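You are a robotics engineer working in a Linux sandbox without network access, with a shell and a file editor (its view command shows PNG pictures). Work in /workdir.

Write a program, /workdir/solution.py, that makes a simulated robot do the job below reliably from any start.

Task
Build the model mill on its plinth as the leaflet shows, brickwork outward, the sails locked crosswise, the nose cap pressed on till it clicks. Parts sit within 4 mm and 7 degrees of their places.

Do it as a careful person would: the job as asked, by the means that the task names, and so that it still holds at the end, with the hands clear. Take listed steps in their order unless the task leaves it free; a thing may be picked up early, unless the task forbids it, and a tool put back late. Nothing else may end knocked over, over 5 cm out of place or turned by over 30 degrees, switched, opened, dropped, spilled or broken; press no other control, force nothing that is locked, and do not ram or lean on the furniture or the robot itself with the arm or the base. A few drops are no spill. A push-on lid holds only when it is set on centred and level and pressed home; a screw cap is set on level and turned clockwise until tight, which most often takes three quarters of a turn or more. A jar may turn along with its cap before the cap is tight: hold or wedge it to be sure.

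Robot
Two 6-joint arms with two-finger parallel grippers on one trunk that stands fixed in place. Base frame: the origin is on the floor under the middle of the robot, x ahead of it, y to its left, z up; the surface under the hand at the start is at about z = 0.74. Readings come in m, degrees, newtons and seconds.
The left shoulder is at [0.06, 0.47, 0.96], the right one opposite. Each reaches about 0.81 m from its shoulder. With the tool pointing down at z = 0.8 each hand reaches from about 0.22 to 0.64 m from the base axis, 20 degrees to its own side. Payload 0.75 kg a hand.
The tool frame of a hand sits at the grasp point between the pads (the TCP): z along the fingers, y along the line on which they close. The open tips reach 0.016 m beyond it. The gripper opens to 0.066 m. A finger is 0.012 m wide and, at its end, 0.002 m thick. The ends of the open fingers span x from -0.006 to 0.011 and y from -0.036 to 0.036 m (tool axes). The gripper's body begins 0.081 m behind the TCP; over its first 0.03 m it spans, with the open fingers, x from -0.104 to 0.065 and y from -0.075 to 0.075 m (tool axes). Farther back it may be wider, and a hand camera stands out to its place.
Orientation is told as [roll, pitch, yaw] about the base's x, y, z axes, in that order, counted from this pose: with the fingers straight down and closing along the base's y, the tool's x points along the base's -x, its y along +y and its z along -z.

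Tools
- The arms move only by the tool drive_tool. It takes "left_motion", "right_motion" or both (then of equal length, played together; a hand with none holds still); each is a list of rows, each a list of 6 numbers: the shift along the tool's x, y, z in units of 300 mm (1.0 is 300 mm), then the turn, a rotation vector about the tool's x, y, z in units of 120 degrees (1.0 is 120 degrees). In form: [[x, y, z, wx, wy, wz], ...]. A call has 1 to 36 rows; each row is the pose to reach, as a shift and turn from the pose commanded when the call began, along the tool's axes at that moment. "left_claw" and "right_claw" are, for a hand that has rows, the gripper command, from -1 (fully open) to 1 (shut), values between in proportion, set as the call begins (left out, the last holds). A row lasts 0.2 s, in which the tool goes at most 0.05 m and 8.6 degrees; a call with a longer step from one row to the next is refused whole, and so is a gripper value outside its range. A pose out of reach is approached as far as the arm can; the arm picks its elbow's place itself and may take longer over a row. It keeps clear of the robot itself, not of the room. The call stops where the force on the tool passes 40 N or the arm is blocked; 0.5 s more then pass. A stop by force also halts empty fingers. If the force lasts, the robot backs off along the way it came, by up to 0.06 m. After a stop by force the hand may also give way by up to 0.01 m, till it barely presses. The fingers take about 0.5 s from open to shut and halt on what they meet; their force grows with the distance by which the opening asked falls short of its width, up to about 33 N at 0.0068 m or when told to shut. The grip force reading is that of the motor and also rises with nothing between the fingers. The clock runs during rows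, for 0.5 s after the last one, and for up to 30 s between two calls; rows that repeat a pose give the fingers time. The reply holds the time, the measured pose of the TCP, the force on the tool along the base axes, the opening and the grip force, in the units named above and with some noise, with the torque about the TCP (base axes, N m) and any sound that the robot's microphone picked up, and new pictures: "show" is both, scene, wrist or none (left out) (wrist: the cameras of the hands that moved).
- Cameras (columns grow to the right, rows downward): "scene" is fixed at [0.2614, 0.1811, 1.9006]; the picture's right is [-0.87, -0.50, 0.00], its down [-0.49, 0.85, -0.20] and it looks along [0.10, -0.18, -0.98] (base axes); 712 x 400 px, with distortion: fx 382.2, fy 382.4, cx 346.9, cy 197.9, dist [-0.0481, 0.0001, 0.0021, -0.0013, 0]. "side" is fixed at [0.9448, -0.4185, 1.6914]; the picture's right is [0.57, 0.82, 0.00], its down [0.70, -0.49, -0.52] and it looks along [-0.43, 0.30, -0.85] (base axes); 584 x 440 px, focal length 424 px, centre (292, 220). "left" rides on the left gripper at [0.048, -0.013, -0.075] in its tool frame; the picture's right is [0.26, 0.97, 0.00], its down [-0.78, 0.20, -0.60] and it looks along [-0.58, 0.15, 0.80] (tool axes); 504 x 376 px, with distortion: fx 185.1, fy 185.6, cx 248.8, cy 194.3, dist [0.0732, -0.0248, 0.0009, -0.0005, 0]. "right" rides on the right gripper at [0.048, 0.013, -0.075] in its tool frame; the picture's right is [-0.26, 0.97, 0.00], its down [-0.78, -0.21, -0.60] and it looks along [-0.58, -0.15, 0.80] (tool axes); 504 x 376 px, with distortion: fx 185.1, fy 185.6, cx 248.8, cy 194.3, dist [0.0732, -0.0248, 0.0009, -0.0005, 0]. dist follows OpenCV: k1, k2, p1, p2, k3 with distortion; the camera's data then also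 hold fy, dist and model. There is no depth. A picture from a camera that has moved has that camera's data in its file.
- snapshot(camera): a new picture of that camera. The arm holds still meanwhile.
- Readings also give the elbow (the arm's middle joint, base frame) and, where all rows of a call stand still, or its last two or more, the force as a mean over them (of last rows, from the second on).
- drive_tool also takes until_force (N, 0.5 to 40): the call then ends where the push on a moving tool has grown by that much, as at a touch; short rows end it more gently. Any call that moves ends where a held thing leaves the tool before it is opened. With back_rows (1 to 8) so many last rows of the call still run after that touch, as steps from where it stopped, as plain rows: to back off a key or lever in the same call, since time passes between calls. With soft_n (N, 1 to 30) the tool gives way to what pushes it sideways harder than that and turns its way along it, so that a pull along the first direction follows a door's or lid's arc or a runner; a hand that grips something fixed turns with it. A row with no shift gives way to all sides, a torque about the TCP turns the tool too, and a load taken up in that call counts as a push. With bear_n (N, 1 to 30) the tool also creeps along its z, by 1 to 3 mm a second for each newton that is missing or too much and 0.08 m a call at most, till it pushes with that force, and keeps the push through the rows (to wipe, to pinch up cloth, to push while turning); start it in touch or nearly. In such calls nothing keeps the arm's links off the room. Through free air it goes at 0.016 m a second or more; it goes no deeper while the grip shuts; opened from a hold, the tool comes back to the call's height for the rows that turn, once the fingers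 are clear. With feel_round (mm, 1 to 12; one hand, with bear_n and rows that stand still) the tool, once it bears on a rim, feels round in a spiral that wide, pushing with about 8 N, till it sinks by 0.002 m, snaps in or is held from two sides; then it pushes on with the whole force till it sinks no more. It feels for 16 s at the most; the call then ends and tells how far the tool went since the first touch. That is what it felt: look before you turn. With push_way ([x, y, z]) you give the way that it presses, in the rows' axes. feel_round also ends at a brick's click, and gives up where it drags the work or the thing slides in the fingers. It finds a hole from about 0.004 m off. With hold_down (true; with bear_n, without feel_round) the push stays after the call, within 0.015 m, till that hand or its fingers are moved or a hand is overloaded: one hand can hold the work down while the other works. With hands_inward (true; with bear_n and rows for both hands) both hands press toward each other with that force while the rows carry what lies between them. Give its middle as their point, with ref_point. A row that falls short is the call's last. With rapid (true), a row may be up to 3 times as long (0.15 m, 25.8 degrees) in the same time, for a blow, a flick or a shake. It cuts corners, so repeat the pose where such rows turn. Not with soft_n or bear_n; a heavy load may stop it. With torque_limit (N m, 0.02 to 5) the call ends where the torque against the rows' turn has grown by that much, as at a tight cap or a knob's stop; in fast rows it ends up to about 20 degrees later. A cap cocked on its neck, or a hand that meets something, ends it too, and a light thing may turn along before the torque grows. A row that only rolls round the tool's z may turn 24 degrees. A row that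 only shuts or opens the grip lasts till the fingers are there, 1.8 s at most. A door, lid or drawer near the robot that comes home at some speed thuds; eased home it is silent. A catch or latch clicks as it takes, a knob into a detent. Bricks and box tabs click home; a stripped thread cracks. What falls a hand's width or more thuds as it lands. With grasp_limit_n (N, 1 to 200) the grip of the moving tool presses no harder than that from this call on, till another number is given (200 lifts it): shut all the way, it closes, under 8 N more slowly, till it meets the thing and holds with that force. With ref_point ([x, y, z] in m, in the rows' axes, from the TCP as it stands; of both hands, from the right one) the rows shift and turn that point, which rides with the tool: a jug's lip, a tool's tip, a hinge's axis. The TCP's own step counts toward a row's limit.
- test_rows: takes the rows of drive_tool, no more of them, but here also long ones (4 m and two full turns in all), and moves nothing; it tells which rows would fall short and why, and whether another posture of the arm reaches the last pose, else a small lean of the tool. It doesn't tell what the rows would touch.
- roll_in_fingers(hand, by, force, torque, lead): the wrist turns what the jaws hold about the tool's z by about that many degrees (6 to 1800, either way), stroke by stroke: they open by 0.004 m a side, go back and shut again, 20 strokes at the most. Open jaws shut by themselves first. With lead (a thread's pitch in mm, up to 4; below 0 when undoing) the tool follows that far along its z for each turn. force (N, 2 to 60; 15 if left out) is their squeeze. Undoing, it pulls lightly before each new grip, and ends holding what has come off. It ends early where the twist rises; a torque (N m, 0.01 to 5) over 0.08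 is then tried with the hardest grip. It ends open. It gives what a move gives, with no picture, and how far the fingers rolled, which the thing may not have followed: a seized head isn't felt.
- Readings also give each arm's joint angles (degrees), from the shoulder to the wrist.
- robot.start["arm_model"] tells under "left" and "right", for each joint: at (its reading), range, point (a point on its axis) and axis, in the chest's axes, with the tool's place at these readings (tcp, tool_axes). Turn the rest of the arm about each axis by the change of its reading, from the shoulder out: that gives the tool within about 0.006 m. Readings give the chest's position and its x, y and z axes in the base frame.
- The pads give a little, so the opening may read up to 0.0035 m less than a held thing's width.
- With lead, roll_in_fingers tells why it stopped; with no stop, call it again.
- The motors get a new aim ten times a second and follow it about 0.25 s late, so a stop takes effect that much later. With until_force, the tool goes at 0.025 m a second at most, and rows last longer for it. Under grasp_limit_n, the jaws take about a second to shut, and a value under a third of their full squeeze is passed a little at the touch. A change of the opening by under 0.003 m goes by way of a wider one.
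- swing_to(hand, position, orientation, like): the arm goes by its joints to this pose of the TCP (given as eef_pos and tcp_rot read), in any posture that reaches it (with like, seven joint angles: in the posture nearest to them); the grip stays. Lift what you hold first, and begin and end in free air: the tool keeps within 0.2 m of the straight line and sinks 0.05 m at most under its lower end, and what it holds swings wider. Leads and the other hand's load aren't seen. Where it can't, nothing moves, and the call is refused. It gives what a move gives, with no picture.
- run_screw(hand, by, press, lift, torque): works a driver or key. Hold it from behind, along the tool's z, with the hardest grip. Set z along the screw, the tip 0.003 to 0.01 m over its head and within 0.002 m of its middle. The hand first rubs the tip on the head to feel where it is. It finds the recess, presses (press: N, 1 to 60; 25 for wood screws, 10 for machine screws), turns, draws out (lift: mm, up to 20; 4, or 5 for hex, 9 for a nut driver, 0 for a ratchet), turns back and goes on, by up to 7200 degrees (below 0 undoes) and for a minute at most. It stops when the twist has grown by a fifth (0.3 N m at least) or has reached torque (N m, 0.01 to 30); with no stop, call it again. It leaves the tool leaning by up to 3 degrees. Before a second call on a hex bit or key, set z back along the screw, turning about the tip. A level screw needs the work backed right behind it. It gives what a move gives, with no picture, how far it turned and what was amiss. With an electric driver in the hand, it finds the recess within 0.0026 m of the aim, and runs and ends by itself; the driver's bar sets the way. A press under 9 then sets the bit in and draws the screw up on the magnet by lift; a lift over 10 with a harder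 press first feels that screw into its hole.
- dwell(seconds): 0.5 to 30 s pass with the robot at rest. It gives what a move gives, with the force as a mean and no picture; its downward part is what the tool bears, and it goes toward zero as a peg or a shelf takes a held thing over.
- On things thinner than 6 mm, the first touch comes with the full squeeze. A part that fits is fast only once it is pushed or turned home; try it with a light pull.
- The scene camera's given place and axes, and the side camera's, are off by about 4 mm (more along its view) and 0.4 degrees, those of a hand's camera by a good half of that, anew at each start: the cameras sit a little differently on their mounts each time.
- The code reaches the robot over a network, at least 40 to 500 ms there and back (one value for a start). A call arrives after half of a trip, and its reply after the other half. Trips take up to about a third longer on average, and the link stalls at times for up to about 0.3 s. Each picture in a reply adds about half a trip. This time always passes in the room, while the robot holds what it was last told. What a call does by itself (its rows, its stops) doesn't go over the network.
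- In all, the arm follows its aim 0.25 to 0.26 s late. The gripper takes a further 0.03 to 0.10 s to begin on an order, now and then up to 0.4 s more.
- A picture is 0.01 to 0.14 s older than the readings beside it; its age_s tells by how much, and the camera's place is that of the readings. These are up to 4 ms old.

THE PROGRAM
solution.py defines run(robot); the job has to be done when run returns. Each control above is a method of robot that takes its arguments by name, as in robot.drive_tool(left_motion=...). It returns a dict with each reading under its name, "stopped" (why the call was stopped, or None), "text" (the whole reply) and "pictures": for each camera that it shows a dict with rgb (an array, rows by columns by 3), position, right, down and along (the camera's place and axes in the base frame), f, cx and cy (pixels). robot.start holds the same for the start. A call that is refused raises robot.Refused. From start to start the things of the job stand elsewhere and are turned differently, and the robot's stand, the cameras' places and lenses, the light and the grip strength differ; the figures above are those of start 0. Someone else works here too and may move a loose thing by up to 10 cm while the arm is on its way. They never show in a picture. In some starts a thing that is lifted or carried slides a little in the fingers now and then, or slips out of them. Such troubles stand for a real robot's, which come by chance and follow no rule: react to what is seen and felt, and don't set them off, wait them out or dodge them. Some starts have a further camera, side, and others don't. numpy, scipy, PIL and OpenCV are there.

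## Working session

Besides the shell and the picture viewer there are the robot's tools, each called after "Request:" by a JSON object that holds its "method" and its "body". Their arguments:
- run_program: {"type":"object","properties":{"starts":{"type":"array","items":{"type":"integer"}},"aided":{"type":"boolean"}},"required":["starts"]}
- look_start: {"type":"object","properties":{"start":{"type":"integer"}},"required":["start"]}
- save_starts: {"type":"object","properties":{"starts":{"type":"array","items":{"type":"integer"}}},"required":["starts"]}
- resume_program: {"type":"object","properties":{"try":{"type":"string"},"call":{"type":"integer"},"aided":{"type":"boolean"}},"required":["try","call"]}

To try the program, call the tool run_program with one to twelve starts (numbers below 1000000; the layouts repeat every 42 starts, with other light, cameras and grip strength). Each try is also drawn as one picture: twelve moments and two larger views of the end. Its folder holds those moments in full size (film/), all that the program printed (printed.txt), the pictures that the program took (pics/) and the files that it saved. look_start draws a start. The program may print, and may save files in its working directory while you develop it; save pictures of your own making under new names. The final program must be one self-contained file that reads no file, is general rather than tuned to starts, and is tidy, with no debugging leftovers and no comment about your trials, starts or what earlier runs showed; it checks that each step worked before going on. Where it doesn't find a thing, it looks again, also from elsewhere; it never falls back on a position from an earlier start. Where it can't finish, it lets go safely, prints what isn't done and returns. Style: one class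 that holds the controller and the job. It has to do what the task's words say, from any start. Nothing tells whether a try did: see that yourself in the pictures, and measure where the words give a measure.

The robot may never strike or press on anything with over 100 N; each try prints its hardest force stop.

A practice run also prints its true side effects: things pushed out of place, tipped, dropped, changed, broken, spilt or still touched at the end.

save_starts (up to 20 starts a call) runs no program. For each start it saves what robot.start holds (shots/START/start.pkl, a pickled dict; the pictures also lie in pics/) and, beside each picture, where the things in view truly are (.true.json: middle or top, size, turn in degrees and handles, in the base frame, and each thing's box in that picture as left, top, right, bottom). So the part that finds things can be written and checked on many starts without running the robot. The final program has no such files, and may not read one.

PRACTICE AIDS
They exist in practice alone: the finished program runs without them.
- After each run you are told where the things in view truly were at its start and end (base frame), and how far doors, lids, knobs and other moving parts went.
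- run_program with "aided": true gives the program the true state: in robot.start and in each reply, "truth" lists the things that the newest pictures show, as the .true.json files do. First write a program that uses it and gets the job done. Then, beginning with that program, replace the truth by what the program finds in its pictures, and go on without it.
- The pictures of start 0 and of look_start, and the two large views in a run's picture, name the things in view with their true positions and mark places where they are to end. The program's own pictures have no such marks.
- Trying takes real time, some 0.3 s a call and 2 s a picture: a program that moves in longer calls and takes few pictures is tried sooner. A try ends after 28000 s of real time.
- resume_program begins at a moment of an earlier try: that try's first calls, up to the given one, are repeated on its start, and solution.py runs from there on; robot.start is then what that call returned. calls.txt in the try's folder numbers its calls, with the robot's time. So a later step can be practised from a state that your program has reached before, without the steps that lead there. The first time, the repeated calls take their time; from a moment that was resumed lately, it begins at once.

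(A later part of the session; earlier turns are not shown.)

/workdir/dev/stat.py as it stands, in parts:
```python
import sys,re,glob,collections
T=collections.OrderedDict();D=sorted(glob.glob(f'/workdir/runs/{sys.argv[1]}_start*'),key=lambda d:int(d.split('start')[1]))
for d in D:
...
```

View /workdir/tmp/a.png

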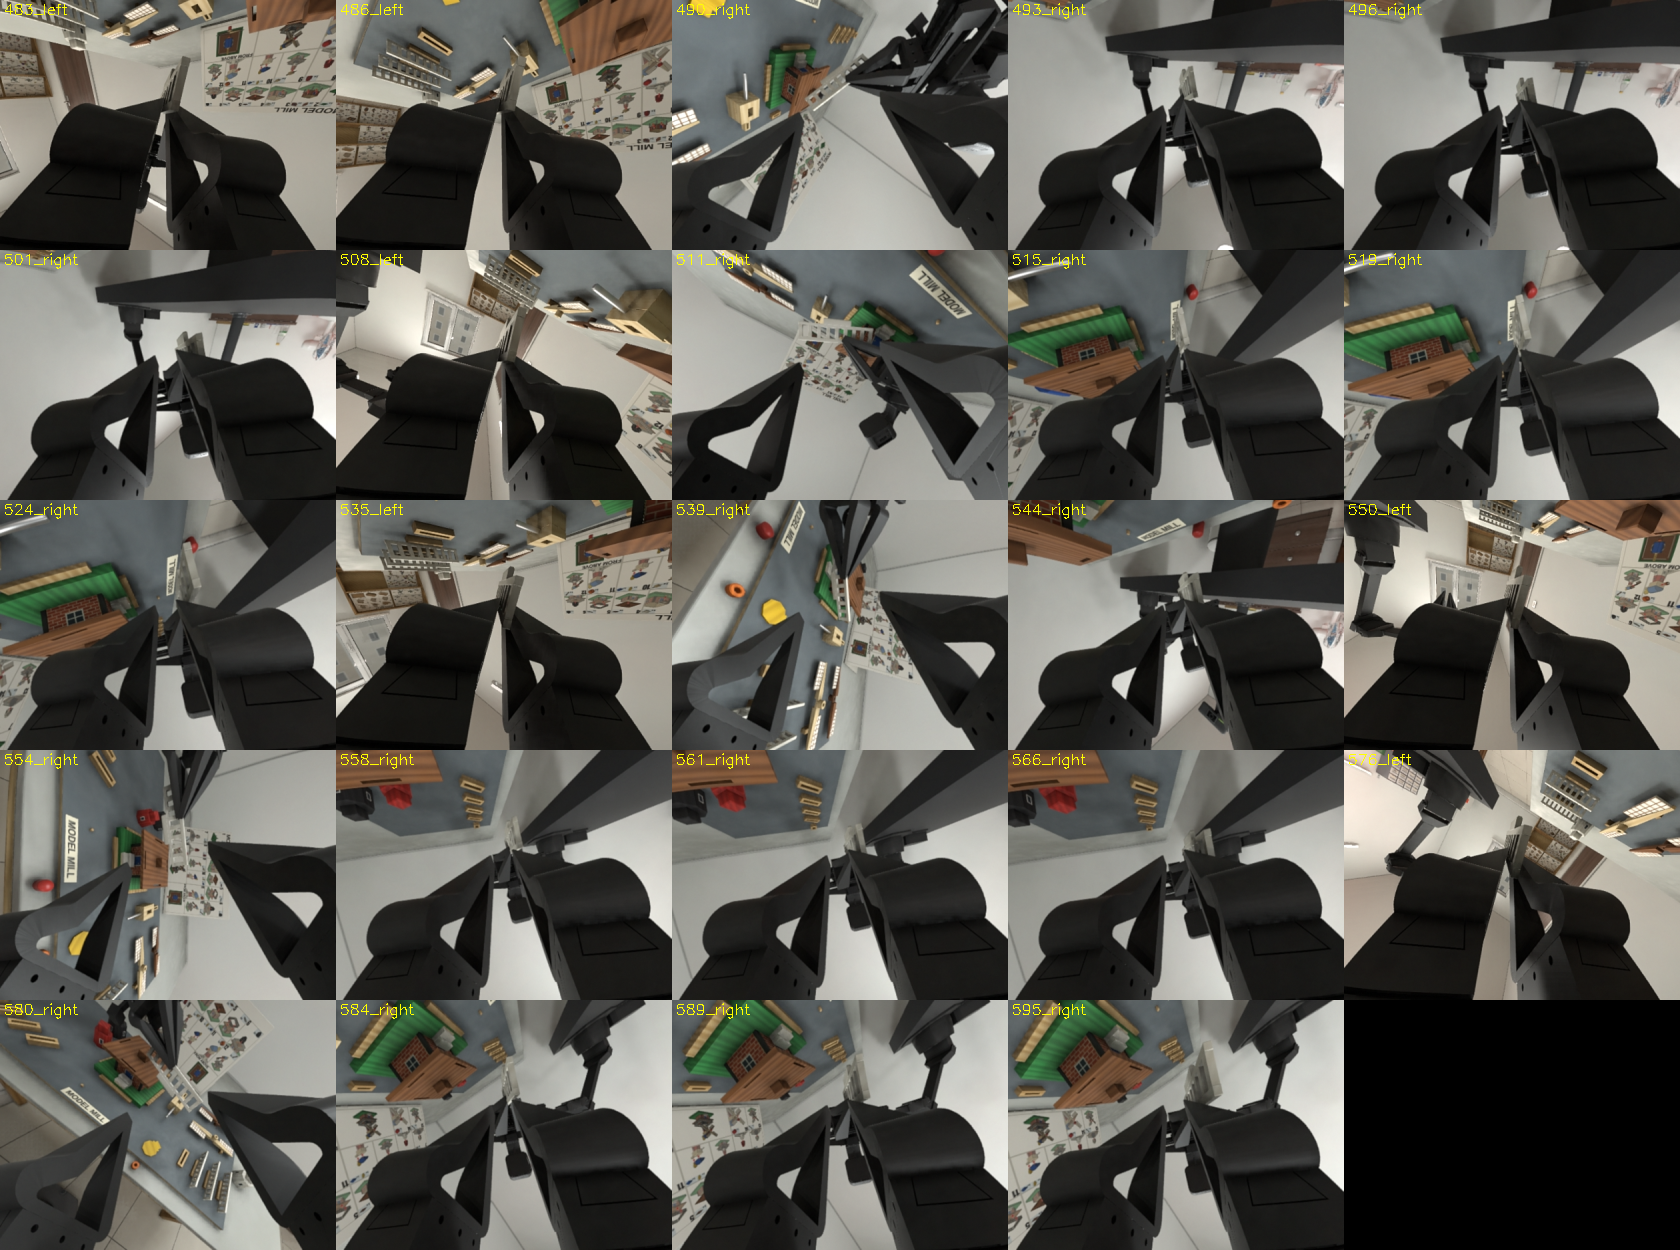

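View /workdir/tmp/b.png

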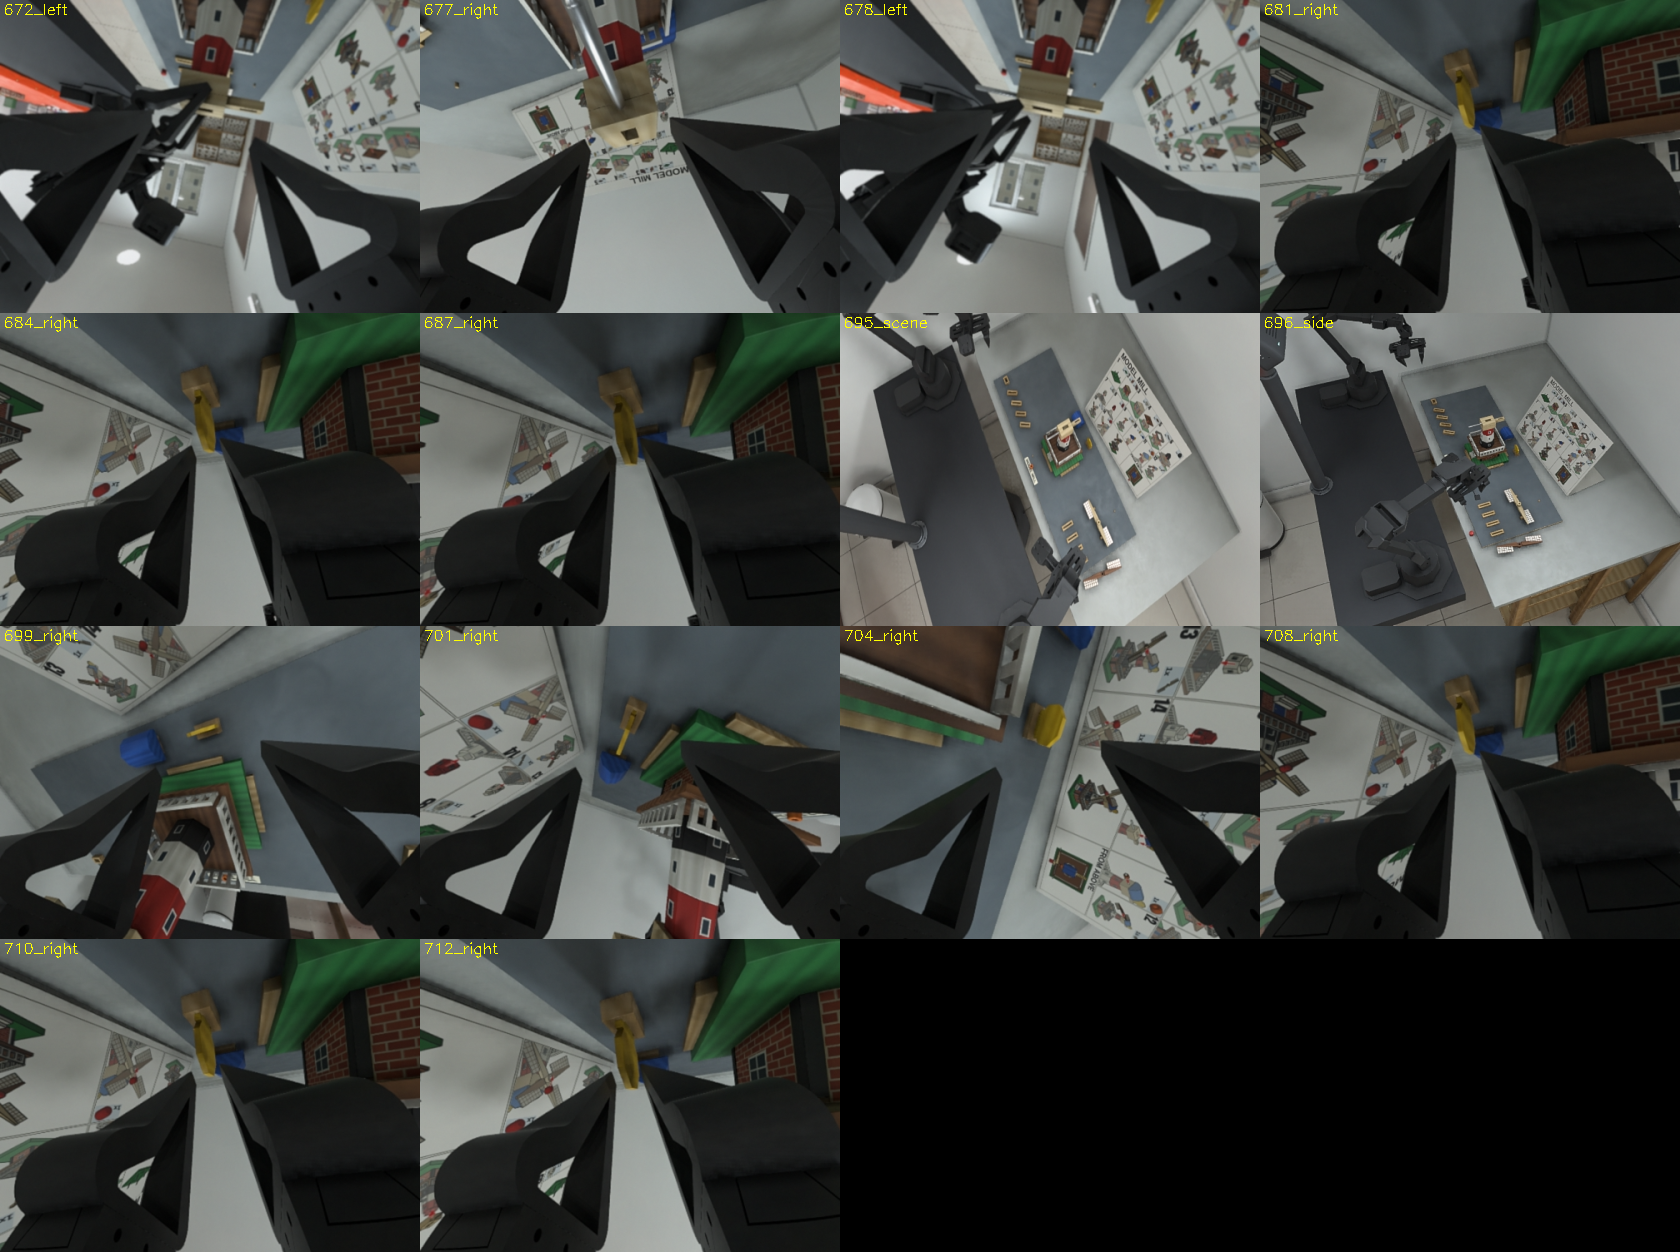

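```bash
cd /workdir; for f in runs/02[2-9]*/log.txt; do awk '/ change pass/{p=1} / take (left|right) .*(railing|wall|fantail)/{if(p){t=$0; L=""}; p=0} /  look/{if(t!=""){n=split($0,a," "); L=L " " a[n]}} / took gap/{if(t!=""){sub(/^.*take /,"",t); s=$0; sub(/^.*took/,"",s); print t " => " s " |" L; t=""}}' $f | sed "s|^|$(basename $(dirname $f)) |"; done > tmp/pass.txt; wc -l tmp/pass.txt; grep -v '\] |' tmp/pass.txt | cut -c1-190; echo; grep railing tmp/pass.txt | grep '\] |' | sed -E 's/.* w ([0-9]+) slant 0 at (\[[^]]*\]) dir (\[[^]]*\]).*/\1 \2 \3/; s/-0\.0/0.0/g' | sort | uniq -c | sort -rn; grep -E "start(152|156|208) " tmp/pass.txt | grep railing| cut -c1-190
```

```text
164 tmp/pass.txt
023_start40 left fantail cost 35.3 w 4 slant 0 at [4.0 0.0 30.0] dir [-0.9 0.0 -0.4] =>  gap 7.1 17.0  | fant:.08
026_start136 left back railing cost 16.0 w 4 slant 0 at [0.0 0.0 17.0] dir [1.0 0.0 0.3] =>  gap 2.9 17.0  |
026_start151 left door wall cost 0.7 w 6 slant 0 at [0.0 0.0 41.0] dir [0.3 0.0 -1.0] =>  gap 5.0 18.9  | doorwall:.57
026_start153 right door wall cost 0.6 w 6 slant 0 at [0.0 0.0 20.0] dir [0.0 0.0 1.0] =>  gap 4.8 18.3  | doorwall:.80 doorwall:.81
028_start140 left fantail cost 31.4 w 37 slant 0 at [0.0 4.3 19.7] dir [0.0 -1.0 -0.3] =>  gap 0.0 0.0  | fant:.92 fant:.91 fant:.90
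028_start152 left front railing cost 12.3 w 4 slant 0 at [-25.7 0.0 17.0] dir [0.9 -0.0 -0.5] =>  gap 3.0 17.0  | fronrail:.39
028_start152 left front railing cost 12.3 w 4 slant 0 at [-25.7 0.0 17.0] dir [0.9 -0.0 -0.5] =>  gap 3.0 17.0  | fronrail:.41
028_start152 right front railing cost 12.3 w 4 slant 0 at [12.9 0.0 17.0] dir [-0.7 0.0 -0.7] =>  gap 3.3 16.5  | fronrail:.26
028_start152 right front railing cost 12.3 w 4 slant 0 at [12.9 0.0 17.0] dir [0.3 0.0 1.0] =>  gap 3.3 17.0  | fronrail:.50
028_start152 right front railing cost 12.3 w 4 slant 0 at [0.0 0.0 17.0] dir [-1.0 0.0 -0.3] =>  gap 3.3 17.2  | fronrail:.55 fronrail:.55
028_start152 right front railing cost 12.3 w 4 slant 0 at [0.0 0.0 17.0] dir [0.7 -0.0 0.7] =>  gap 3.3 16.6  | fronrail:.34
028_start152 left front railing cost 12.3 w 4 slant 0 at [38.6 0.0 17.0] dir [-0.9 0.0 -0.5] =>  gap 3.4 16.6  | fronrail:.54
028_start152 right front railing cost 12.3 w 4 slant 0 at [-12.9 0.0 17.0] dir [0.9 -0.0 -0.5] =>  gap 3.8 17.3  | fronrail:.77 fronrail:.53 fronrail:.62
028_start156 left right railing cost 9.0 w 4 slant 0 at [12.9 0.0 17.0] dir [-1.0 0.0 -0.0] =>  gap 2.9 16.9  | righrail:.48 righrail:.31
028_start156 left right railing cost 9.0 w 4 slant 0 at [0.0 0.0 17.0] dir [-1.0 0.0 -0.0] =>  gap 2.9 16.9  | righrail:.40
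028_start156 left right railing cost 9.0 w 4 slant 0 at [0.0 0.0 17.0] dir [-1.0 0.0 -0.0] =>  gap 2.9 16.9  | righrail:.20
028_start156 left right railing cost 9.0 w 4 slant 0 at [12.9 0.0 17.0] dir [-1.0 0.0 -0.0] =>  gap 2.9 16.7  | righrail:.34
028_start289 right left window wall cost 7.2 w 6 slant 0 at [0.0 0.0 20.0] dir [-0.9 0.0 0.5] =>  gap 4.8 19.1  |
029_start208 left left railing cost 13.4 w 4 slant 0 at [-38.6 0.0 17.0] dir [0.9 -0.0 -0.5] =>  gap 3.1 17.1  | leftrail:.72
029_start208 left left railing cost 13.4 w 4 slant 0 at [38.6 0.0 17.0] dir [-0.9 0.0 -0.5] =>  gap 3.1 16.8  | leftrail:.59
029_start208 left left railing cost 13.4 w 4 slant 0 at [38.6 0.0 17.0] dir [-0.9 0.0 -0.5] =>  gap 3.1 16.9  | leftrail:.53 leftrail:.52 leftrail:.66

     37 4 [-12.9 0.0 17.0] [0.7 0.0 -0.7]
     10 4 [-38.6 0.0 17.0] [0.9 0.0 -0.5]
     10 4 [-25.7 0.0 17.0] [0.9 0.0 -0.5]
      5 4 [38.6 0.0 17.0] [-0.9 0.0 -0.5]
      4 4 [25.7 0.0 17.0] [-0.9 0.0 -0.5]
      2 4 [-12.9 0.0 17.0] [0.5 0.0 -0.9]
      1 4 [12.9 0.0 17.0] [0.3 0.0 1.0]
      1 4 [12.9 0.0 17.0] [-0.3 0.0 1.0]
      1 4 [12.9 0.0 17.0] [-0.3 0.0 -1.0]
      1 4 [0.0 0.0 17.0] [1.0 0.0 0.0]
      1 4 [0.0 0.0 17.0] [0.7 0.0 -0.7]
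      1 4 [0.0 0.0 17.0] [0.3 0.0 1.0]
      1 4 [0.0 0.0 17.0] [-1.0 0.0 0.0]
      1 4 [0.0 0.0 17.0] [-0.3 0.0 -1.0]
      1 4 [-25.7 0.0 17.0] [1.0 0.0 -0.3]
      1 4 [-12.9 0.0 17.0] [1.0 0.0 0.0]
028_start152 left front railing cost 12.3 w 4 slant 0 at [-25.7 0.0 17.0] dir [0.9 -0.0 -0.5] =>  gap 3.4 3.1 [2.1 -0.2 -0.2 0.2 -0.2 -0.5] | fronrail:.51 fronrail:.51 fronrail:.57 fronrail:
028_start152 right front railing cost 12.3 w 4 slant 0 at [0.0 0.0 17.0] dir [-1.0 0.0 0.0] =>  gap 3.0 3.0 [-0.5 0.3 -0.5 0.1 -0.1 -0.0] | fronrail:.65 fronrail:.64 fronrail:.66 fronrail:.4
028_start152 left front railing cost 12.3 w 4 slant 0 at [-25.7 0.0 17.0] dir [0.9 -0.0 -0.5] =>  gap 3.0 17.0  | fronrail:.39
028_start152 left front railing cost 12.3 w 4 slant 0 at [-25.7 0.0 17.0] dir [0.9 -0.0 -0.5] =>  gap 3.0 17.0  | fronrail:.41
028_start152 left front railing cost 12.3 w 4 slant 0 at [-25.7 0.0 17.0] dir [0.9 -0.0 -0.5] =>  gap 3.2 3.2 [-0.5 -0.1 -0.1 0.3 0.6 -1.0] | fronrail:.63 fronrail:.60 fronrail:.56 fronrail:
028_start152 right front railing cost 12.3 w 4 slant 0 at [12.9 0.0 17.0] dir [-0.3 0.0 1.0] =>  gap 3.1 3.1 [1.2 0.1 -0.7 0.3 0.9 0.1] | fronrail:.68 fronrail:.67 fronrail:.62 fronrail:.64
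028_start152 left front railing cost 12.3 w 4 slant 0 at [-25.7 0.0 17.0] dir [0.9 -0.0 -0.5] =>  gap 3.3 3.3 [-1.4 -3.7 -1.1 6.2 -4.3 4.6] | fronrail:.71 fronrail:.66 fronrail:.59 fronrail:
028_start152 right front railing cost 12.3 w 4 slant 0 at [12.9 0.0 17.0] dir [-0.7 0.0 -0.7] =>  gap 3.3 16.5  | fronrail:.26
028_start152 right front railing cost 12.3 w 4 slant 0 at [12.9 0.0 17.0] dir [0.3 0.0 1.0] =>  gap 3.3 17.0  | fronrail:.50
028_start152 right front railing cost 12.3 w 4 slant 0 at [0.0 0.0 17.0] dir [-1.0 0.0 -0.3] =>  gap 3.3 17.2  | fronrail:.55 fronrail:.55
028_start152 right front railing cost 12.3 w 4 slant 0 at [0.0 0.0 17.0] dir [0.7 -0.0 0.7] =>  gap 3.3 16.6  | fronrail:.34
028_start152 right front railing cost 12.3 w 4 slant 0 at [0.0 0.0 17.0] dir [0.7 0.0 -0.7] =>  gap 3.4 3.0 [0.5 -2.7 -3.0 -4.3 5.0 -2.8] | fronrail:.58 fronrail:.51 fronrail:.42 fronrail:.6
028_start152 left front railing cost 12.3 w 4 slant 0 at [38.6 0.0 17.0] dir [-0.9 0.0 -0.5] =>  gap 3.4 16.6  | fronrail:.54
028_start152 left front railing cost 12.3 w 4 slant 0 at [38.6 0.0 17.0] dir [-0.9 0.0 -0.5] =>  gap 3.8 3.1 [-2.0 -0.1 1.1 -1.0 -8.9 8.2] | fronrail:.61 fronrail:.54 fronrail:.57 fronrail:.
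028_start152 right front railing cost 12.3 w 4 slant 0 at [-12.9 0.0 17.0] dir [0.9 -0.0 -0.5] =>  gap 3.8 17.3  | fronrail:.77 fronrail:.53 fronrail:.62
028_start156 left right railing cost 9.0 w 4 slant 0 at [12.9 0.0 17.0] dir [-1.0 0.0 -0.0] =>  gap 2.9 16.9  | righrail:.48 righrail:.31
028_start156 left right railing cost 9.0 w 4 slant 0 at [0.0 0.0 17.0] dir [-1.0 0.0 -0.0] =>  gap 2.9 16.9  | righrail:.40
028_start156 left right railing cost 9.0 w 4 slant 0 at [0.0 0.0 17.0] dir [-1.0 0.0 -0.0] =>  gap 2.9 16.9  | righrail:.20
028_start156 left right railing cost 9.0 w 4 slant 0 at [12.9 0.0 17.0] dir [-1.0 0.0 -0.0] =>  gap 2.9 16.7  | righrail:.34
028_start156 left right railing cost 9.0 w 4 slant 0 at [12.9 0.0 17.0] dir [0.3 0.0 1.0] =>  gap 2.8 2.5 [1.5 5.1 -0.1 0.1 0.0 0.2] | righrail:.47 righrail:.41 righrail:.30 righrail:.37
028_start156 right right railing cost 9.0 w 4 slant 0 at [-25.7 0.0 17.0] dir [1.0 -0.0 -0.3] =>  gap 3.1 3.1 [0.3 0.8 1.2 0.2 0.5 -1.5] | righrail:.90 righrail:.62 righrail:.65 righrail:.55
028_start156 left front railing cost 7.0 w 4 slant 0 at [-12.9 0.0 17.0] dir [0.7 -0.0 -0.7] =>  gap 2.8 2.8 [-0.1 -0.5 -0.0 0.4 -0.2 0.4] | fronrail:.57 fronrail:.53 fronrail:.57 fronrail:.
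029_start208 left left railing cost 13.4 w 4 slant 0 at [-38.6 0.0 17.0] dir [0.9 -0.0 -0.5] =>  gap 3.3 3.3 [-1.8 -0.8 -1.0 1.7 1.4 -0.1] | leftrail:.53 leftrail:.58 leftrail:.56 leftrail:.
029_start208 right left railing cost 13.4 w 4 slant 0 at [25.7 0.0 17.0] dir [-0.9 0.0 -0.5] =>  gap 3.1 3.1 [-0.2 1.4 0.2 -2.6 0.4 -1.7] | leftrail:.68 leftrail:.63 leftrail:.60 leftrail:.5
029_start208 left left railing cost 13.4 w 4 slant 0 at [-38.6 0.0 17.0] dir [0.9 -0.0 -0.5] =>  gap 3.1 3.1 [-3.4 -1.9 -0.0 5.3 -1.3 4.7] | leftrail:.73 leftrail:.68 leftrail:.61 leftrail:.
029_start208 right left railing cost 13.4 w 4 slant 0 at [25.7 0.0 17.0] dir [-0.9 0.0 -0.5] =>  gap 3.1 3.1 [-0.3 3.0 1.0 -4.3 0.3 -5.2] | leftrail:.60 leftrail:.59 leftrail:.59 leftrail:.7
029_start208 left left railing cost 13.4 w 4 slant 0 at [-38.6 0.0 17.0] dir [0.9 -0.0 -0.5] =>  gap 3.1 17.1  | leftrail:.72
029_start208 left left railing cost 13.4 w 4 slant 0 at [38.6 0.0 17.0] dir [-0.9 0.0 -0.5] =>  gap 3.1 16.8  | leftrail:.59
029_start208 left left railing cost 13.4 w 4 slant 0 at [38.6 0.0 17.0] dir [-0.9 0.0 -0.5] =>  gap 3.1 16.9  | leftrail:.53 leftrail:.52 leftrail:.66
029_start208 left front railing cost 7.0 w 4 slant 0 at [-12.9 0.0 17.0] dir [0.7 -0.0 -0.7] =>  gap 2.9 2.9 [-1.3 -0.3 0.1 0.6 -0.9 -0.3] | fronrail:.60 fronrail:.59 fronrail:.61 fronrail:.
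```

```bash
cd /workdir && cat src/e_estimate.py
```

```text
# ---------------------------------------------------------------- the controller and the job

SURE, DOUBTFUL = 0.5, 0.3  # shares of a thing's edges that a picture has to bear out
HOVER = 15 * MM  # how far before its first gate a part is brought
THROUGH = 3.5 * MM  # how far past a gate a part has to be seen
SLACKS = spread(0.05, 0.05), spread(2, 5), spread(6, 15)  # how far a thing may have strayed since it was last seen
SLACKS_IN_PLACE = SLACKS[0], spread(2, 2)  # the same for a part of the mill
SLIDING = np.array([1, 0.15, 1, 0.2, 1, 0.2])  # how freely a held thing shifts along, and turns about, the tool's axes
THREADED = np.array([0.1, 0.1, 1, 0.3, 0.3, 1])  # the same for a thing on the shaft, in its own axes


class Trouble(Exception):
    """A step did not work."""


class MillBuilder:
    """Keeps one joint estimate of the arms, cameras and parts, and builds the mill step by step."""

    def __init__(self, robot):
        self.robot = robot
        self.random = np.random.default_rng(0)
        self.unknowns, self.covariance = [], np.zeros((0, 0))
        self.fingers = [fixture(*finger_outline(side)) for side in (1, -1)]
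        self.cameras = [self.new_camera(name, camera_pose(picture), spread(8, 0.5))
                        for name, picture in robot.start["pictures"].items() if name not in ("left", "right")]
        self.arms = [self.new_arm("left", 1), self.new_arm("right", -1)]
        self.steps = [Record(name=name, model=model, base=base, seat=seat, holders=holders)
                      for name, model, base, seat, holders in kit()]
        self.mat, self.plinth = self.new_thing("mat", mat_model()), self.new_thing("plinth", plinth_model())
        self.leaflet, self.jaws = self.new_thing("leaflet", leaflet_model()), self.new_thing("jaws", jaws_model())
        self.parts = [self.new_thing(step.name, step.model, step.holders) for step in self.steps]
        for step, thing in zip(self.steps, self.parts):
            thing.moves_left = 4 * (step.base != "plinth" and len(step.holders) < 4)
        self.built = {"plinth": self.plinth}
        self.room, self.failures, self.clicked = [], 0, False
        self.note(robot.start)

    # ------------------------------------------------------------ the estimate

    def unknown(self, value, deviations, **more):
        """Adds six numbers to the estimate: a vector, or the twist of a pose."""
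        count = len(self.covariance)
        self.covariance = np.pad(self.covariance, (0, 6))
        self.covariance[count:, count:] = np.diag(np.square(deviations))
        self.unknowns.append(Record(value=value, rows=slice(count, count + 6), **more))
        return self.unknowns[-1]

    def new_camera(self, name, frame, deviations, holder=None):
        return self.unknown(frame, deviations, name=name, holder=holder, mat_colour=np.array([84.0, 90.0, 92.0]))

    def new_thing(self, name, model, holders=()):
        return self.unknown(np.eye(4), spread(0, 0), name=name, model=model, holders=holders, holder=None,
                            known=False, doubts=0, false_spots=[], base=None, freedom=1)

    def new_arm(self, name, side):
        shoulder = np.array([0.06, 0.47 * side, 0.96])
        arm = Record(name=name, side=side, shoulder=shoulder, joints=np.zeros(6), bias=np.zeros(6),
                     load=None, width=0.0, wear=0, lost_aim=True, way_back=None,
                     commanded=self.read_pose(name, self.robot.start), home=np.array([-25 * side, -27, 122, 0, 75, 0]) * DEG,
                     base=self.unknown(pose(shoulder), spread((10, 10, 6), 0.6)),
                     offsets=self.unknown(np.zeros(6), JOINT_ERRORS),
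                     flex=self.unknown(np.zeros(6), np.array([0, 0.1, 0.15, 0.5, 0.5, 0]) * DEG),
                     play=self.unknown(np.zeros(6), PLAY))
        lens = inverse(arm.commanded) @ camera_pose(self.robot.start["pictures"][name])
        arm.camera = self.new_camera(name, lens, spread((1.4, 1.4, 2.8), 0.3), arm)
        return arm

    @staticmethod
    def read_pose(name, reply):
        turn = Rotation.from_euler("xyz", reply[f"{name}_tcp_rot"], degrees=True).as_matrix()
        return pose(reply[f"{name}_eef_pos"], turn @ POINTING_DOWN)

    def note(self, reply):
        self.clicked |= bool(re.search("heard.*(snap|click)", reply["text"]))
        for arm in self.arms:
            arm.gap = reply[f"{arm.name}_finger_gap"]
            self.note_pose(arm, self.read_pose(arm.name, reply))

    def note_pose(self, arm, reading):
        """Takes a new reading; the play in the joints changes the more, the farther they have turned."""
        joints = joints_for(arm.shoulder, reading)
        keep = 0.98 * np.exp(-np.abs(joints - arm.joints).max() / (10 * DEG))
        arm.reading, arm.joints, arm.torques = reading, joints, weight_torques(joint_frames(arm.shoulder, joints))
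        arm.play.value = arm.play.value * keep
        self.covariance[arm.play.rows] *= keep
        self.covariance[:, arm.play.rows] *= keep
        self.loosen(arm.play, PLAY * np.sqrt(1 - keep ** 2))
        self.loosen(arm.offsets, np.array([0.02, 0.02, 0.03, 0.06, 0.06, 0.08]) * DEG * (1 - keep))
        self.loosen(arm.base, spread(0.2, 0.01) * (1 - keep))
        self.update_tool(arm)

    def update_tool(self, arm):
        arm.error = arm.offsets.value + arm.flex.value * arm.torques
        frames = joint_frames(0, arm.joints + arm.error)
        arm.tool = nudged(arm.base.value @ frames[-1], arm.play.value)
        arm.rates = np.zeros((6, len(self.covariance)))
        arm.rates[:, arm.offsets.rows] = tool_rates(frames)
        arm.rates[:, arm.flex.rows] = tool_rates(frames) * arm.torques
        arm.rates[:, arm.base.rows] = adjoint(inverse(frames[-1]))
        arm.rates[:, arm.play.rows] = np.eye(6)

    @staticmethod
    def where(item):
        return item.holder.tool @ item.value if item.holder else item.value

    def middle(self, thing):
        return carry(self.where(thing), thing.model.centre)

    def rates(self, item):
        """The item's twist in the room for a change of each estimated number."""
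        rates = adjoint(inverse(item.value)) @ item.holder.rates if item.holder else np.zeros((6, len(self.covariance)))
        rates[:, item.rows] += np.eye(6)
        return rates

    def loosen(self, item, deviations):
        """Admits that the item may have changed by so much."""
        self.covariance[item.rows, item.rows] += np.diag(np.square(deviations))

    @staticmethod
    def straying(thing, slack):
        """Six twists by which a thing may have strayed about its middle, or slid in the fingers."""
        if thing.holder:
            return adjoint(inverse(thing.value) @ pose(PINCH)) * slack * SLIDING
        return adjoint(pose(thing.model.centre)) * slack * thing.freedom

    def sway(self, items, frame, twists):
        """Admits that the items may have moved as one, by twists in the axes of the frame."""
        factor = np.zeros((len(self.covariance), 6))
        for item in items:
            factor[item.rows] = adjoint(inverse(item.value) @ frame) @ twists
        self.covariance += factor @ factor.T

    def with_riders(self, thing):
        return [thing] + [rider for part in self.parts if part.base is thing for rider in self.with_riders(part)]

    def unsettle(self, thing, slack):
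        self.sway(self.with_riders(thing), thing.value, self.straying(thing, slack))

    def unsettle_mat(self, millimetres):
        """The mat anchors the estimate, so if it was dragged, it is the robot and the cameras that moved."""
        twists = np.diag(spread(X + Y, 0.15 * Z)) * millimetres
        self.sway([arm.base for arm in self.arms] + self.cameras, self.mat.value, twists)

    def redefine(self, thing, value, rates):
        thing.value = value
        self.covariance[thing.rows] = rates @ self.covariance
        self.covariance[:, thing.rows] = self.covariance @ rates.T

    def put(self, thing, frame, deviations):
        """Starts the estimate of a thing afresh."""
        thing.holder, thing.known, thing.doubts, thing.freedom = None, True, 0, 1
        self.redefine(thing, frame, 0 * self.rates(thing))
        self.unsettle(thing, deviations)

    def hand_to(self, thing, arm):
        """From now on the thing goes with that hand, or with none."""
        frame, rates = self.where(thing), self.rates(thing)
        if arm:
            frame = inverse(arm.tool) @ frame
            rates -= adjoint(inverse(frame)) @ arm.rates
            arm.load, arm.wear = thing, 0
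        if thing.holder:
            thing.holder.load = None
        thing.holder = arm
        self.redefine(thing, frame, rates)

    def things(self):
        return [thing for thing in (self.plinth, self.mat, self.leaflet, *self.parts) if thing.known]

    def other(self, arm):
        return self.arms[arm is self.arms[0]]

    # ------------------------------------------------------------ looking

    def snapshot(self, camera):
        view = view_of(self.robot.snapshot(camera=camera.name)["pictures"][camera.name], camera.mat_colour)
        view.camera, view.pose, view.scores = camera, self.where(camera), {}
        view.reading = camera.holder and camera.holder.reading
        back = inverse(view.pose)
        view.fingers = [(finger, back @ arm.tool @ pose(Y * side * arm.gap / 2))
                        for arm in self.arms for finger, side in zip(self.fingers, (1, -1))]
        balls = np.vstack([self.body(arm) for arm in self.arms if arm is not camera.holder])
        view.arms = np.c_[carry(back, balls[:, :3]), balls[:, 3] - 4 * MM][balls[:, 3] > 30 * MM]
        if self.mat.known:
            spots = carry(back @ self.mat.value, np.c_[self.random.uniform(-MAT_HALF, MAT_HALF, (300, 2)), np.zeros(300)])
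            spots = spots[in_sight(view, spots, self.blockers(view, self.mat))]
            if len(spots) > 40:
                view.mat_colour = camera.mat_colour = np.median(look_up(view, view.rgb, project(view, spots)), 0)
        return view

    def blockers(self, view, but):
        back = inverse(view.pose)
        return [(thing.model, back @ self.where(thing)) for thing in self.things() if thing is not but]

    def sight(self, view, frame, thing):
        """The view, the pose in its camera's axes, and the things that may stand in the way."""
        frame, blockers = inverse(view.pose) @ frame, self.blockers(view, thing)
        centre = carry(frame, thing.model.centre)
        others = np.array([carry(at, other.centre) for other, at in blockers]).reshape(-1, 3)
        aside = np.linalg.norm(others - np.outer(np.clip(others @ centre / (centre @ centre), 0, 1), centre), axis=1)
        return view, frame, [pair for pair, gap in zip(blockers, aside) if gap < pair[0].radius + 1.3 * thing.model.radius]

    def track(self, view, thing, slacks=SLACKS[:1], needed=SURE):
        """Corrects the estimate by what the picture shows of one thing, if it bears the thing out.
        The farther the thing would have to have leapt, the better the match has to be."""
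        sight = self.sight(view, self.where(thing), thing)
        rates = self.rates(thing) - adjoint(inverse(sight[1])) @ self.rates(view.camera)
        sizes, eye = thing.model.high - thing.model.low, unit(inverse(sight[1])[:3, 3] - thing.model.centre)
        edge_on = sizes.min() < 0.15 * sizes.max() and abs(eye[sizes.argmin()]) < 0.3
        best = None
        for slack in slacks:
            strays = self.straying(thing, slack)
            expected = rates @ self.covariance @ rates.T + strays @ strays.T
            fit = align(thing.model, [sight], expected, self.random)
            leap = np.linalg.norm(carry(fit.move, thing.model.corners) - thing.model.corners, axis=1).max()
            if not best or fit.score > best.score + 0.06 + min(leap, 5 * slack[0], 18 * MM) / (100 * MM):
                best = Record(**vars(fit), slack=slack, expected=expected)
            if best.score > SURE + 0.25 * (not edge_on) or best.length < 50:
                break
        if best.score > needed:
            self.unsettle(thing, best.slack * (thing is not self.mat))
            prior = np.linalg.inv(best.expected)
            gain = self.covariance @ rates.T @ prior
            change = gain @ twist_between(np.eye(4), best.move)
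            self.covariance -= gain @ (best.expected - np.linalg.inv(prior + best.information)) @ gain.T
            self.covariance = (self.covariance + self.covariance.T) / 2
            for item in self.unknowns:
                item.value = (nudged if item.value.ndim == 2 else np.add)(item.value, change[item.rows])
            for arm in self.arms:
                self.update_tool(arm)
            view.pose = self.where(view.camera)
        return best

    def look(self, camera, *focus):
        return self.study(self.snapshot(camera), *focus)

    def study(self, view, *focus, most=6):
        """Tracks the things in focus, and the largest of the others; if none of them match, the arm is doubted."""
        def prominence(thing):
            skin = carry(inverse(view.pose) @ self.where(thing), thing.model.skin)
            nearness = np.mean(in_picture(view, project(view, skin)) / np.linalg.norm(skin, axis=1))
            return thing.model.radius * view.focal[0] * nearness

        sizes = {thing: prominence(thing) for thing in self.things()
                 if thing not in (self.leaflet, *focus) and not thing.holder}
        others = [thing for thing in sizes if sizes[thing] > 3]
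        others.sort(key=lambda thing: -sizes[thing] * (1 + 9 * (thing is self.plinth)))
        for thing in others[:most] + list(focus):
            slacks = SLACKS_IN_PLACE if thing in self.built.values() and thing.freedom is not THREADED else SLACKS
            if thing.holder and (thing.holder is not view.camera.holder or thing.holder.width < THIN):
                slacks = slacks[:2]
            fit = self.track(view, thing, slacks if thing in focus else slacks[:1])
            if fit.score > SURE:
                thing.doubts = 0
            elif fit.score < DOUBTFUL and fit.length > 50:
                thing.doubts += 1
            if fit.length > 30:
                view.scores[thing] = fit.score
        if view.camera.holder and len(view.scores) > 1 and max(view.scores.values()) < SURE:
            self.loosen(view.camera.holder.base, spread(2, 0.2))
            self.loosen(view.camera.holder.offsets, JOINT_ERRORS / 4)
        return view

    def study_again(self, views, *focus):
        """Goes over earlier pictures with what has become known since."""
        for view in views:
            arm = view.camera.holder
            if arm:
                reading = arm.reading
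                self.note_pose(arm, view.reading)
            view.pose = self.where(view.camera)
            self.study(view, *focus, most=0 if focus else 9)
            if arm:
                self.note_pose(arm, reading)

    def calibrate_camera(self, arm):
        """Finds how the camera sits on the hand from the open fingers in its picture."""
        view = self.snapshot(arm.camera)
        view.fingers = []
        self.put(self.jaws, np.eye(4), spread(0, 0))
        self.jaws.holder = arm
        self.unsettle(self.jaws, spread(0.15, 0.5) / SLIDING)
        return self.track(view, self.jaws, needed=DOUBTFUL).score > DOUBTFUL
```

```bash
cd /workdir && cat > dev/lasts.py <<'E'
import cv2,glob,numpy as np,sys
ims=[]
for d in sorted(glob.glob(f'runs/{sys.argv[1]}_start*')):
    im=cv2.imread(sorted(glob.glob(d+'/film/*.png'))[-1]).astype(np.float32)
    b,g,r=im.transpose(2,0,1)
    m=cv2.blur(np.float32((g>1.35*r)&(g>1.2*b)&(g>35)),(61,61));y,x=np.unravel_index(m.argmax(),m.shape)
    im=cv2.copyMakeBorder(im,80,80,80,80,cv2.BORDER_CONSTANT)[y+10:y+150,x+10:x+150]
    im=cv2.resize(np.clip(im*1.35,0,255).astype(np.uint8),(420,420),interpolation=cv2.INTER_CUBIC);cv2.putText(im,d.split('start')[1],(5,22),0,0.8,(0,255,255),2);ims.append(im)
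while len(ims)%4: ims.append(ims[0]*0)
cv2.imwrite('tmp/a.png',np.vstack([np.hstack(ims[i:i+4]) for i in range(0,len(ims),4)]))
E
python3 dev/lasts.py 034
```

```text
(no output)
```

View /workdir/tmp/a.png

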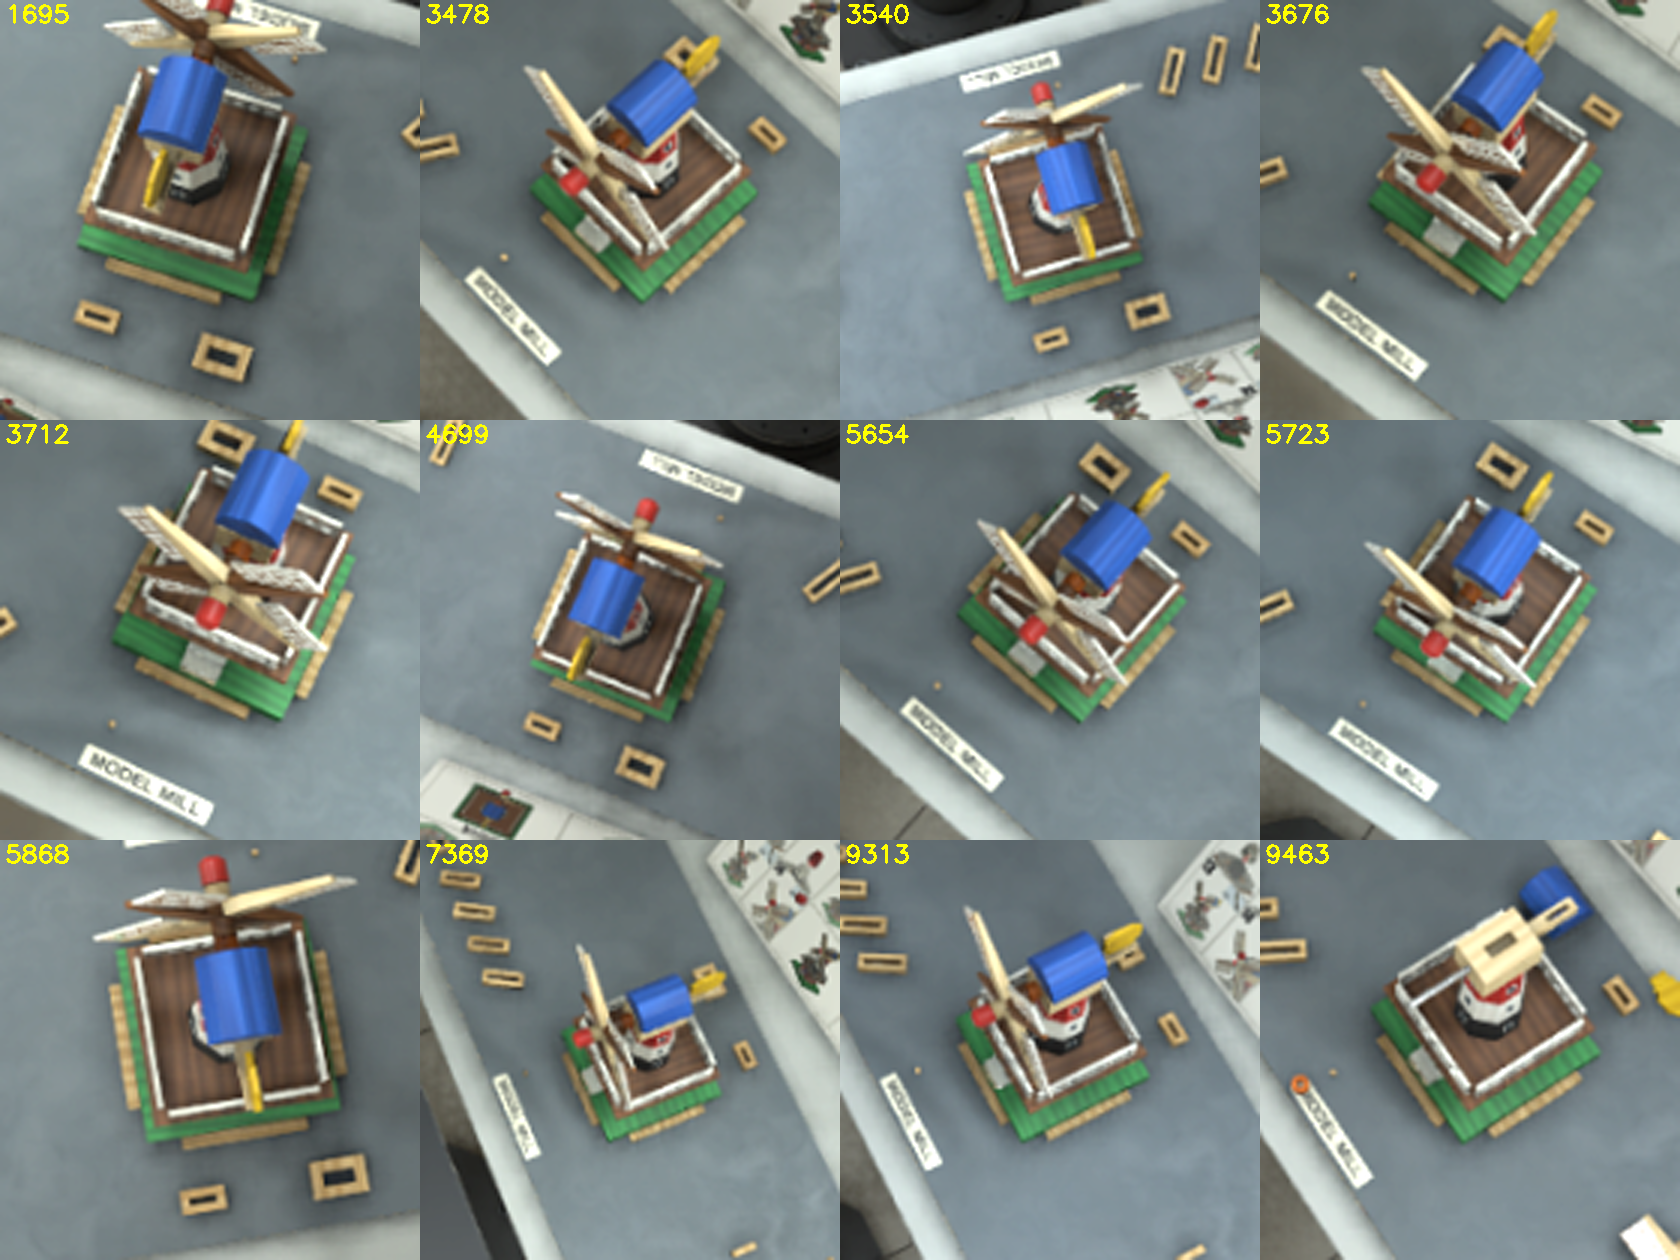

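```bash
cd /workdir && for f in runs/024*/log.txt; do echo "== $f"; grep -E "closed|drawn|took" $f | head -3 | cut -c1-120; done; cat dev/exp_fan.py; for s in 026_start151 028_start152 026_start138 028_start156; do grep -m1 -A9 -E "take (left|right) fantail" runs/$s/log.txt | cut -c1-130; done
```

```text
== runs/024_start110/log.txt
[85 t154 c63]   closed 37.3 sq 8 [-4.2 3.0 -2.5 -0.3 -0.3 0.5]
[90 t162 c63]   drawn 0 [-2.45  0.31  7.63]
[91 t167 c63]   drawn 0.7 [ 0.52 -0.28 12.03]
== runs/024_start117/log.txt
[84 t186 c62]   closed 36.9 sq 200 [2.4 2.1 -1.1 -0.5 0.3 -0.2]
[89 t197 c62]   drawn 0 [-1.38 -1.33 11.5 ]
[92 t200 c62]  took gap 36.9 36.4 [1.7 2.1 -3.1 -4.2 -2.7 4.2]
== runs/024_start12/log.txt
[79 t155 c52]   closed 37.9 sq 8 [-3.1 1.2 -1.1 -0.0 -0.4 -0.0]
[84 t163 c53]   drawn 0 [-2.29  0.97  8.79]
[85 t168 c53]   drawn 0.7 [ 3.62 -0.96 16.47]
== runs/024_start22/log.txt
[85 t172 c45]   closed 39.0 sq 8 [-0.5 0.9 0.2 -0.0 -0.6 -0.1]
[90 t182 c45]   drawn 0 [-0.13  0.23 13.43]
[93 t186 c45]  took gap 39.0 38.1 [0.6 0.1 1.1 -2.5 -1.0 1.4]
== runs/024_start27/log.txt
[80 t163 c53]   closed 37.9 sq 8 [1.0 1.2 -0.6 -0.3 0.1 -0.2]
[85 t171 c54]   drawn 0 [-1.3  -1.51 11.87]
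[88 t174 c54]  took gap 37.9 36.0 [-0.8 -0.1 -2.1 -3.6 1.1 0.4]
== runs/024_start37/log.txt
[96 t222 c75]   closed 37.6 sq 200 [-1.1 0.6 -0.3 -0.1 -0.2 -0.1]
[102 t236 c75]   drawn 0 [-2.5   1.59  5.77]
[103 t241 c75]   drawn 0.7 [ 0.64  1.86 18.06]
== runs/024_start45/log.txt
[79 t149 c52]   closed 38.0 sq 200 [4.9 -0.6 -1.2 -0.1 0.3 0.2]
[84 t156 c53]   drawn 0 [ 0.12 -0.2  13.62]
[87 t158 c53]  took gap 38.0 37.9 [3.2 0.2 -0.1 -2.2 1.3 -2.9]
== runs/024_start74/log.txt
[103 t231 c83]   closed 38.8 sq 8 [0.6 0.5 0.2 0.0 0.1 0.5]
[107 t237 c83]   drawn 0 [-1.58  0.16  8.28]
[108 t242 c83]   drawn 0.7 [ 0.4  -1.93 15.39]
class Fan(Dev):
    def close_on(s,arm,t,tool,w,sq=200):
        first=s.in_holder(t)
        if first:sq=s.sq
        super().close_on(arm,t,tool,w,sq);s.say('  closed',f'{arm.gap*1e3:.1f}','sq',sq,vec(mmdeg(twist_between(t.value@tool@pose(PINCH),arm.tool@pose(PINCH)))));s.snapshot(arm.camera)
        if first and not s.failures:
            p=carry(arm.tool,np.array([.03,0,-.04]))
            if s.look_on(s.other(arm),p,lambda w:8*(w[:,2]-.25)**2+3*(w@arm.tool[:3,2])**2,.03):s.snapshot(s.other(arm).camera);s.say('  sidepic')
    def rub(s,arm,*a,**k):
        super().rub(arm,*a,**k);s.say('  gap',f'{arm.gap*1e3:.1f}')
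    def take_stock(s,arm,sl):
        s.set_gap(arm,0,grasp_limit_n=200);super().take_stock(arm,sl)
    def job(s):
        s.sq=(8,200)[int(s.robot.start['left_eef_pos'][0]*1e4)%2]
        s.attempt(s.survey,3);save_state(s,'state0000.pkl')
        st=s.step_named('fantail');t=s.parts[s.steps.index(st)]
        s.attempt(lambda:s.park(s.arms[0].load or s.arms[1].load or s.pick_up(st,parking=True)),3)
        with s.with_mill_before(st):s.attempt(lambda:s.fetch(st),3)
def run(robot):
    b=Fan(Rec(robot));guarded(b,b.job)
[68 t109 c44]  take left fantail cost 18.7 w 40 slant 0 at [0.0 0.0 18.5] dir [-0.5 -0.5 -0.7]
[72 t145 c44]   look l mat:.90 fant:.83
[76 t150 c45]   look l mat:.90 fant:.88
[78 t151 c45]   look l mat:.90 fant:.88
[80 t155 c45]   drawn 0 [ 0.14  0.49 11.81]
[82 t157 c45]   look l mat:.92 fant:.72
[82 t157 c45]  took gap 36.3 36.2 [-6.0 1.3 -6.2 7.6 -0.3 -7.2]
[82 t157 c46]  change lay [68.7 229.1 6.5] up [0.2 0.9 0.3]
[84 t163 c46]   look l mat:.83 fant:.71
[88 t170 c51]  take left left window wall cost 0.7 w 6 slant 0 at [0.0 0.0 41.0] dir [-0.5 0.0 -0.9]
[85 t184 c103]  take right fantail cost 23.6 w 40 slant 0 at [0.0 0.0 18.5] dir [0.4 -0.6 -0.7]
[88 t202 c103]   look r mat:.84 fant:.83
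[90 t204 c104]   look r mat:.82 fant:.84
[95 t210 c104]   look r mat:.83 fant:.78
[101 t218 c104]   drawn 0 [-2.47 -0.25  0.33]
[102 t223 c104]   drawn 0.7 [ 0.3  -0.33  5.43]
[103 t230 c104]   drawn 1 [-0.76 -0.33  8.76]
[104 t236 c104]   drawn 1 [-1.62  1.03  8.38]
[106 t238 c104]   look r mat:.88 fant:.75
[106 t238 c104]  took gap 36.0 36.0 [-8.3 -1.7 -6.7 -7.9 -2.2 9.2]
[71 t113 c39]  take right fantail cost 22.6 w 40 slant 0 at [0.0 0.0 18.5] dir [0.4 -0.6 -0.7]
[75 t150 c39]   look r mat:.79 fant:.80
[78 t153 c39]   look r mat:.72 fant:.78
[81 t156 c40]   look r mat:.79 fant:.69
[83 t159 c40]   drawn 0 [-0.72  0.58 11.29]
[84 t164 c40]   drawn 0.7 [ 1.18  0.11 16.45]
[86 t166 c40]   look r mat:.86 fant:.76
[86 t166 c40]  took gap 37.4 36.0 [-3.2 -0.7 -4.1 -8.2 4.7 8.1]
[86 t166 c41]  change lay [-7.6 -211.6 6.5] up [-0.2 0.9 0.2]
[88 t173 c41]   look r mat:.87 fant:.81
[85 t208 c139]  take right fantail cost 19.3 w 40 slant 0 at [0.0 -0.0 18.5] dir [0.5 -0.5 -0.7]
[89 t228 c140]   look r mat:.87 fant:.85
[92 t232 c140]   look r mat:.86 fant:.83
[97 t237 c140]   look r mat:.87 fant:.84
[100 t242 c140]   drawn 0 [-3.46 -0.27  1.07]
[101 t247 c140]   drawn 0.7 [ 0.37  1.92 13.69]
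[103 t249 c141]   look r mat:.79 fant:.75
[103 t249 c141]  took gap 38.3 36.0 [-2.7 -0.6 -4.5 -7.9 0.4 4.1]
[103 t249 c142]  change lay [-117.9 -175.8 6.5] up [-0.2 0.9 0.3]
[106 t262 c142]   look r mat:.72 fant:.73
```

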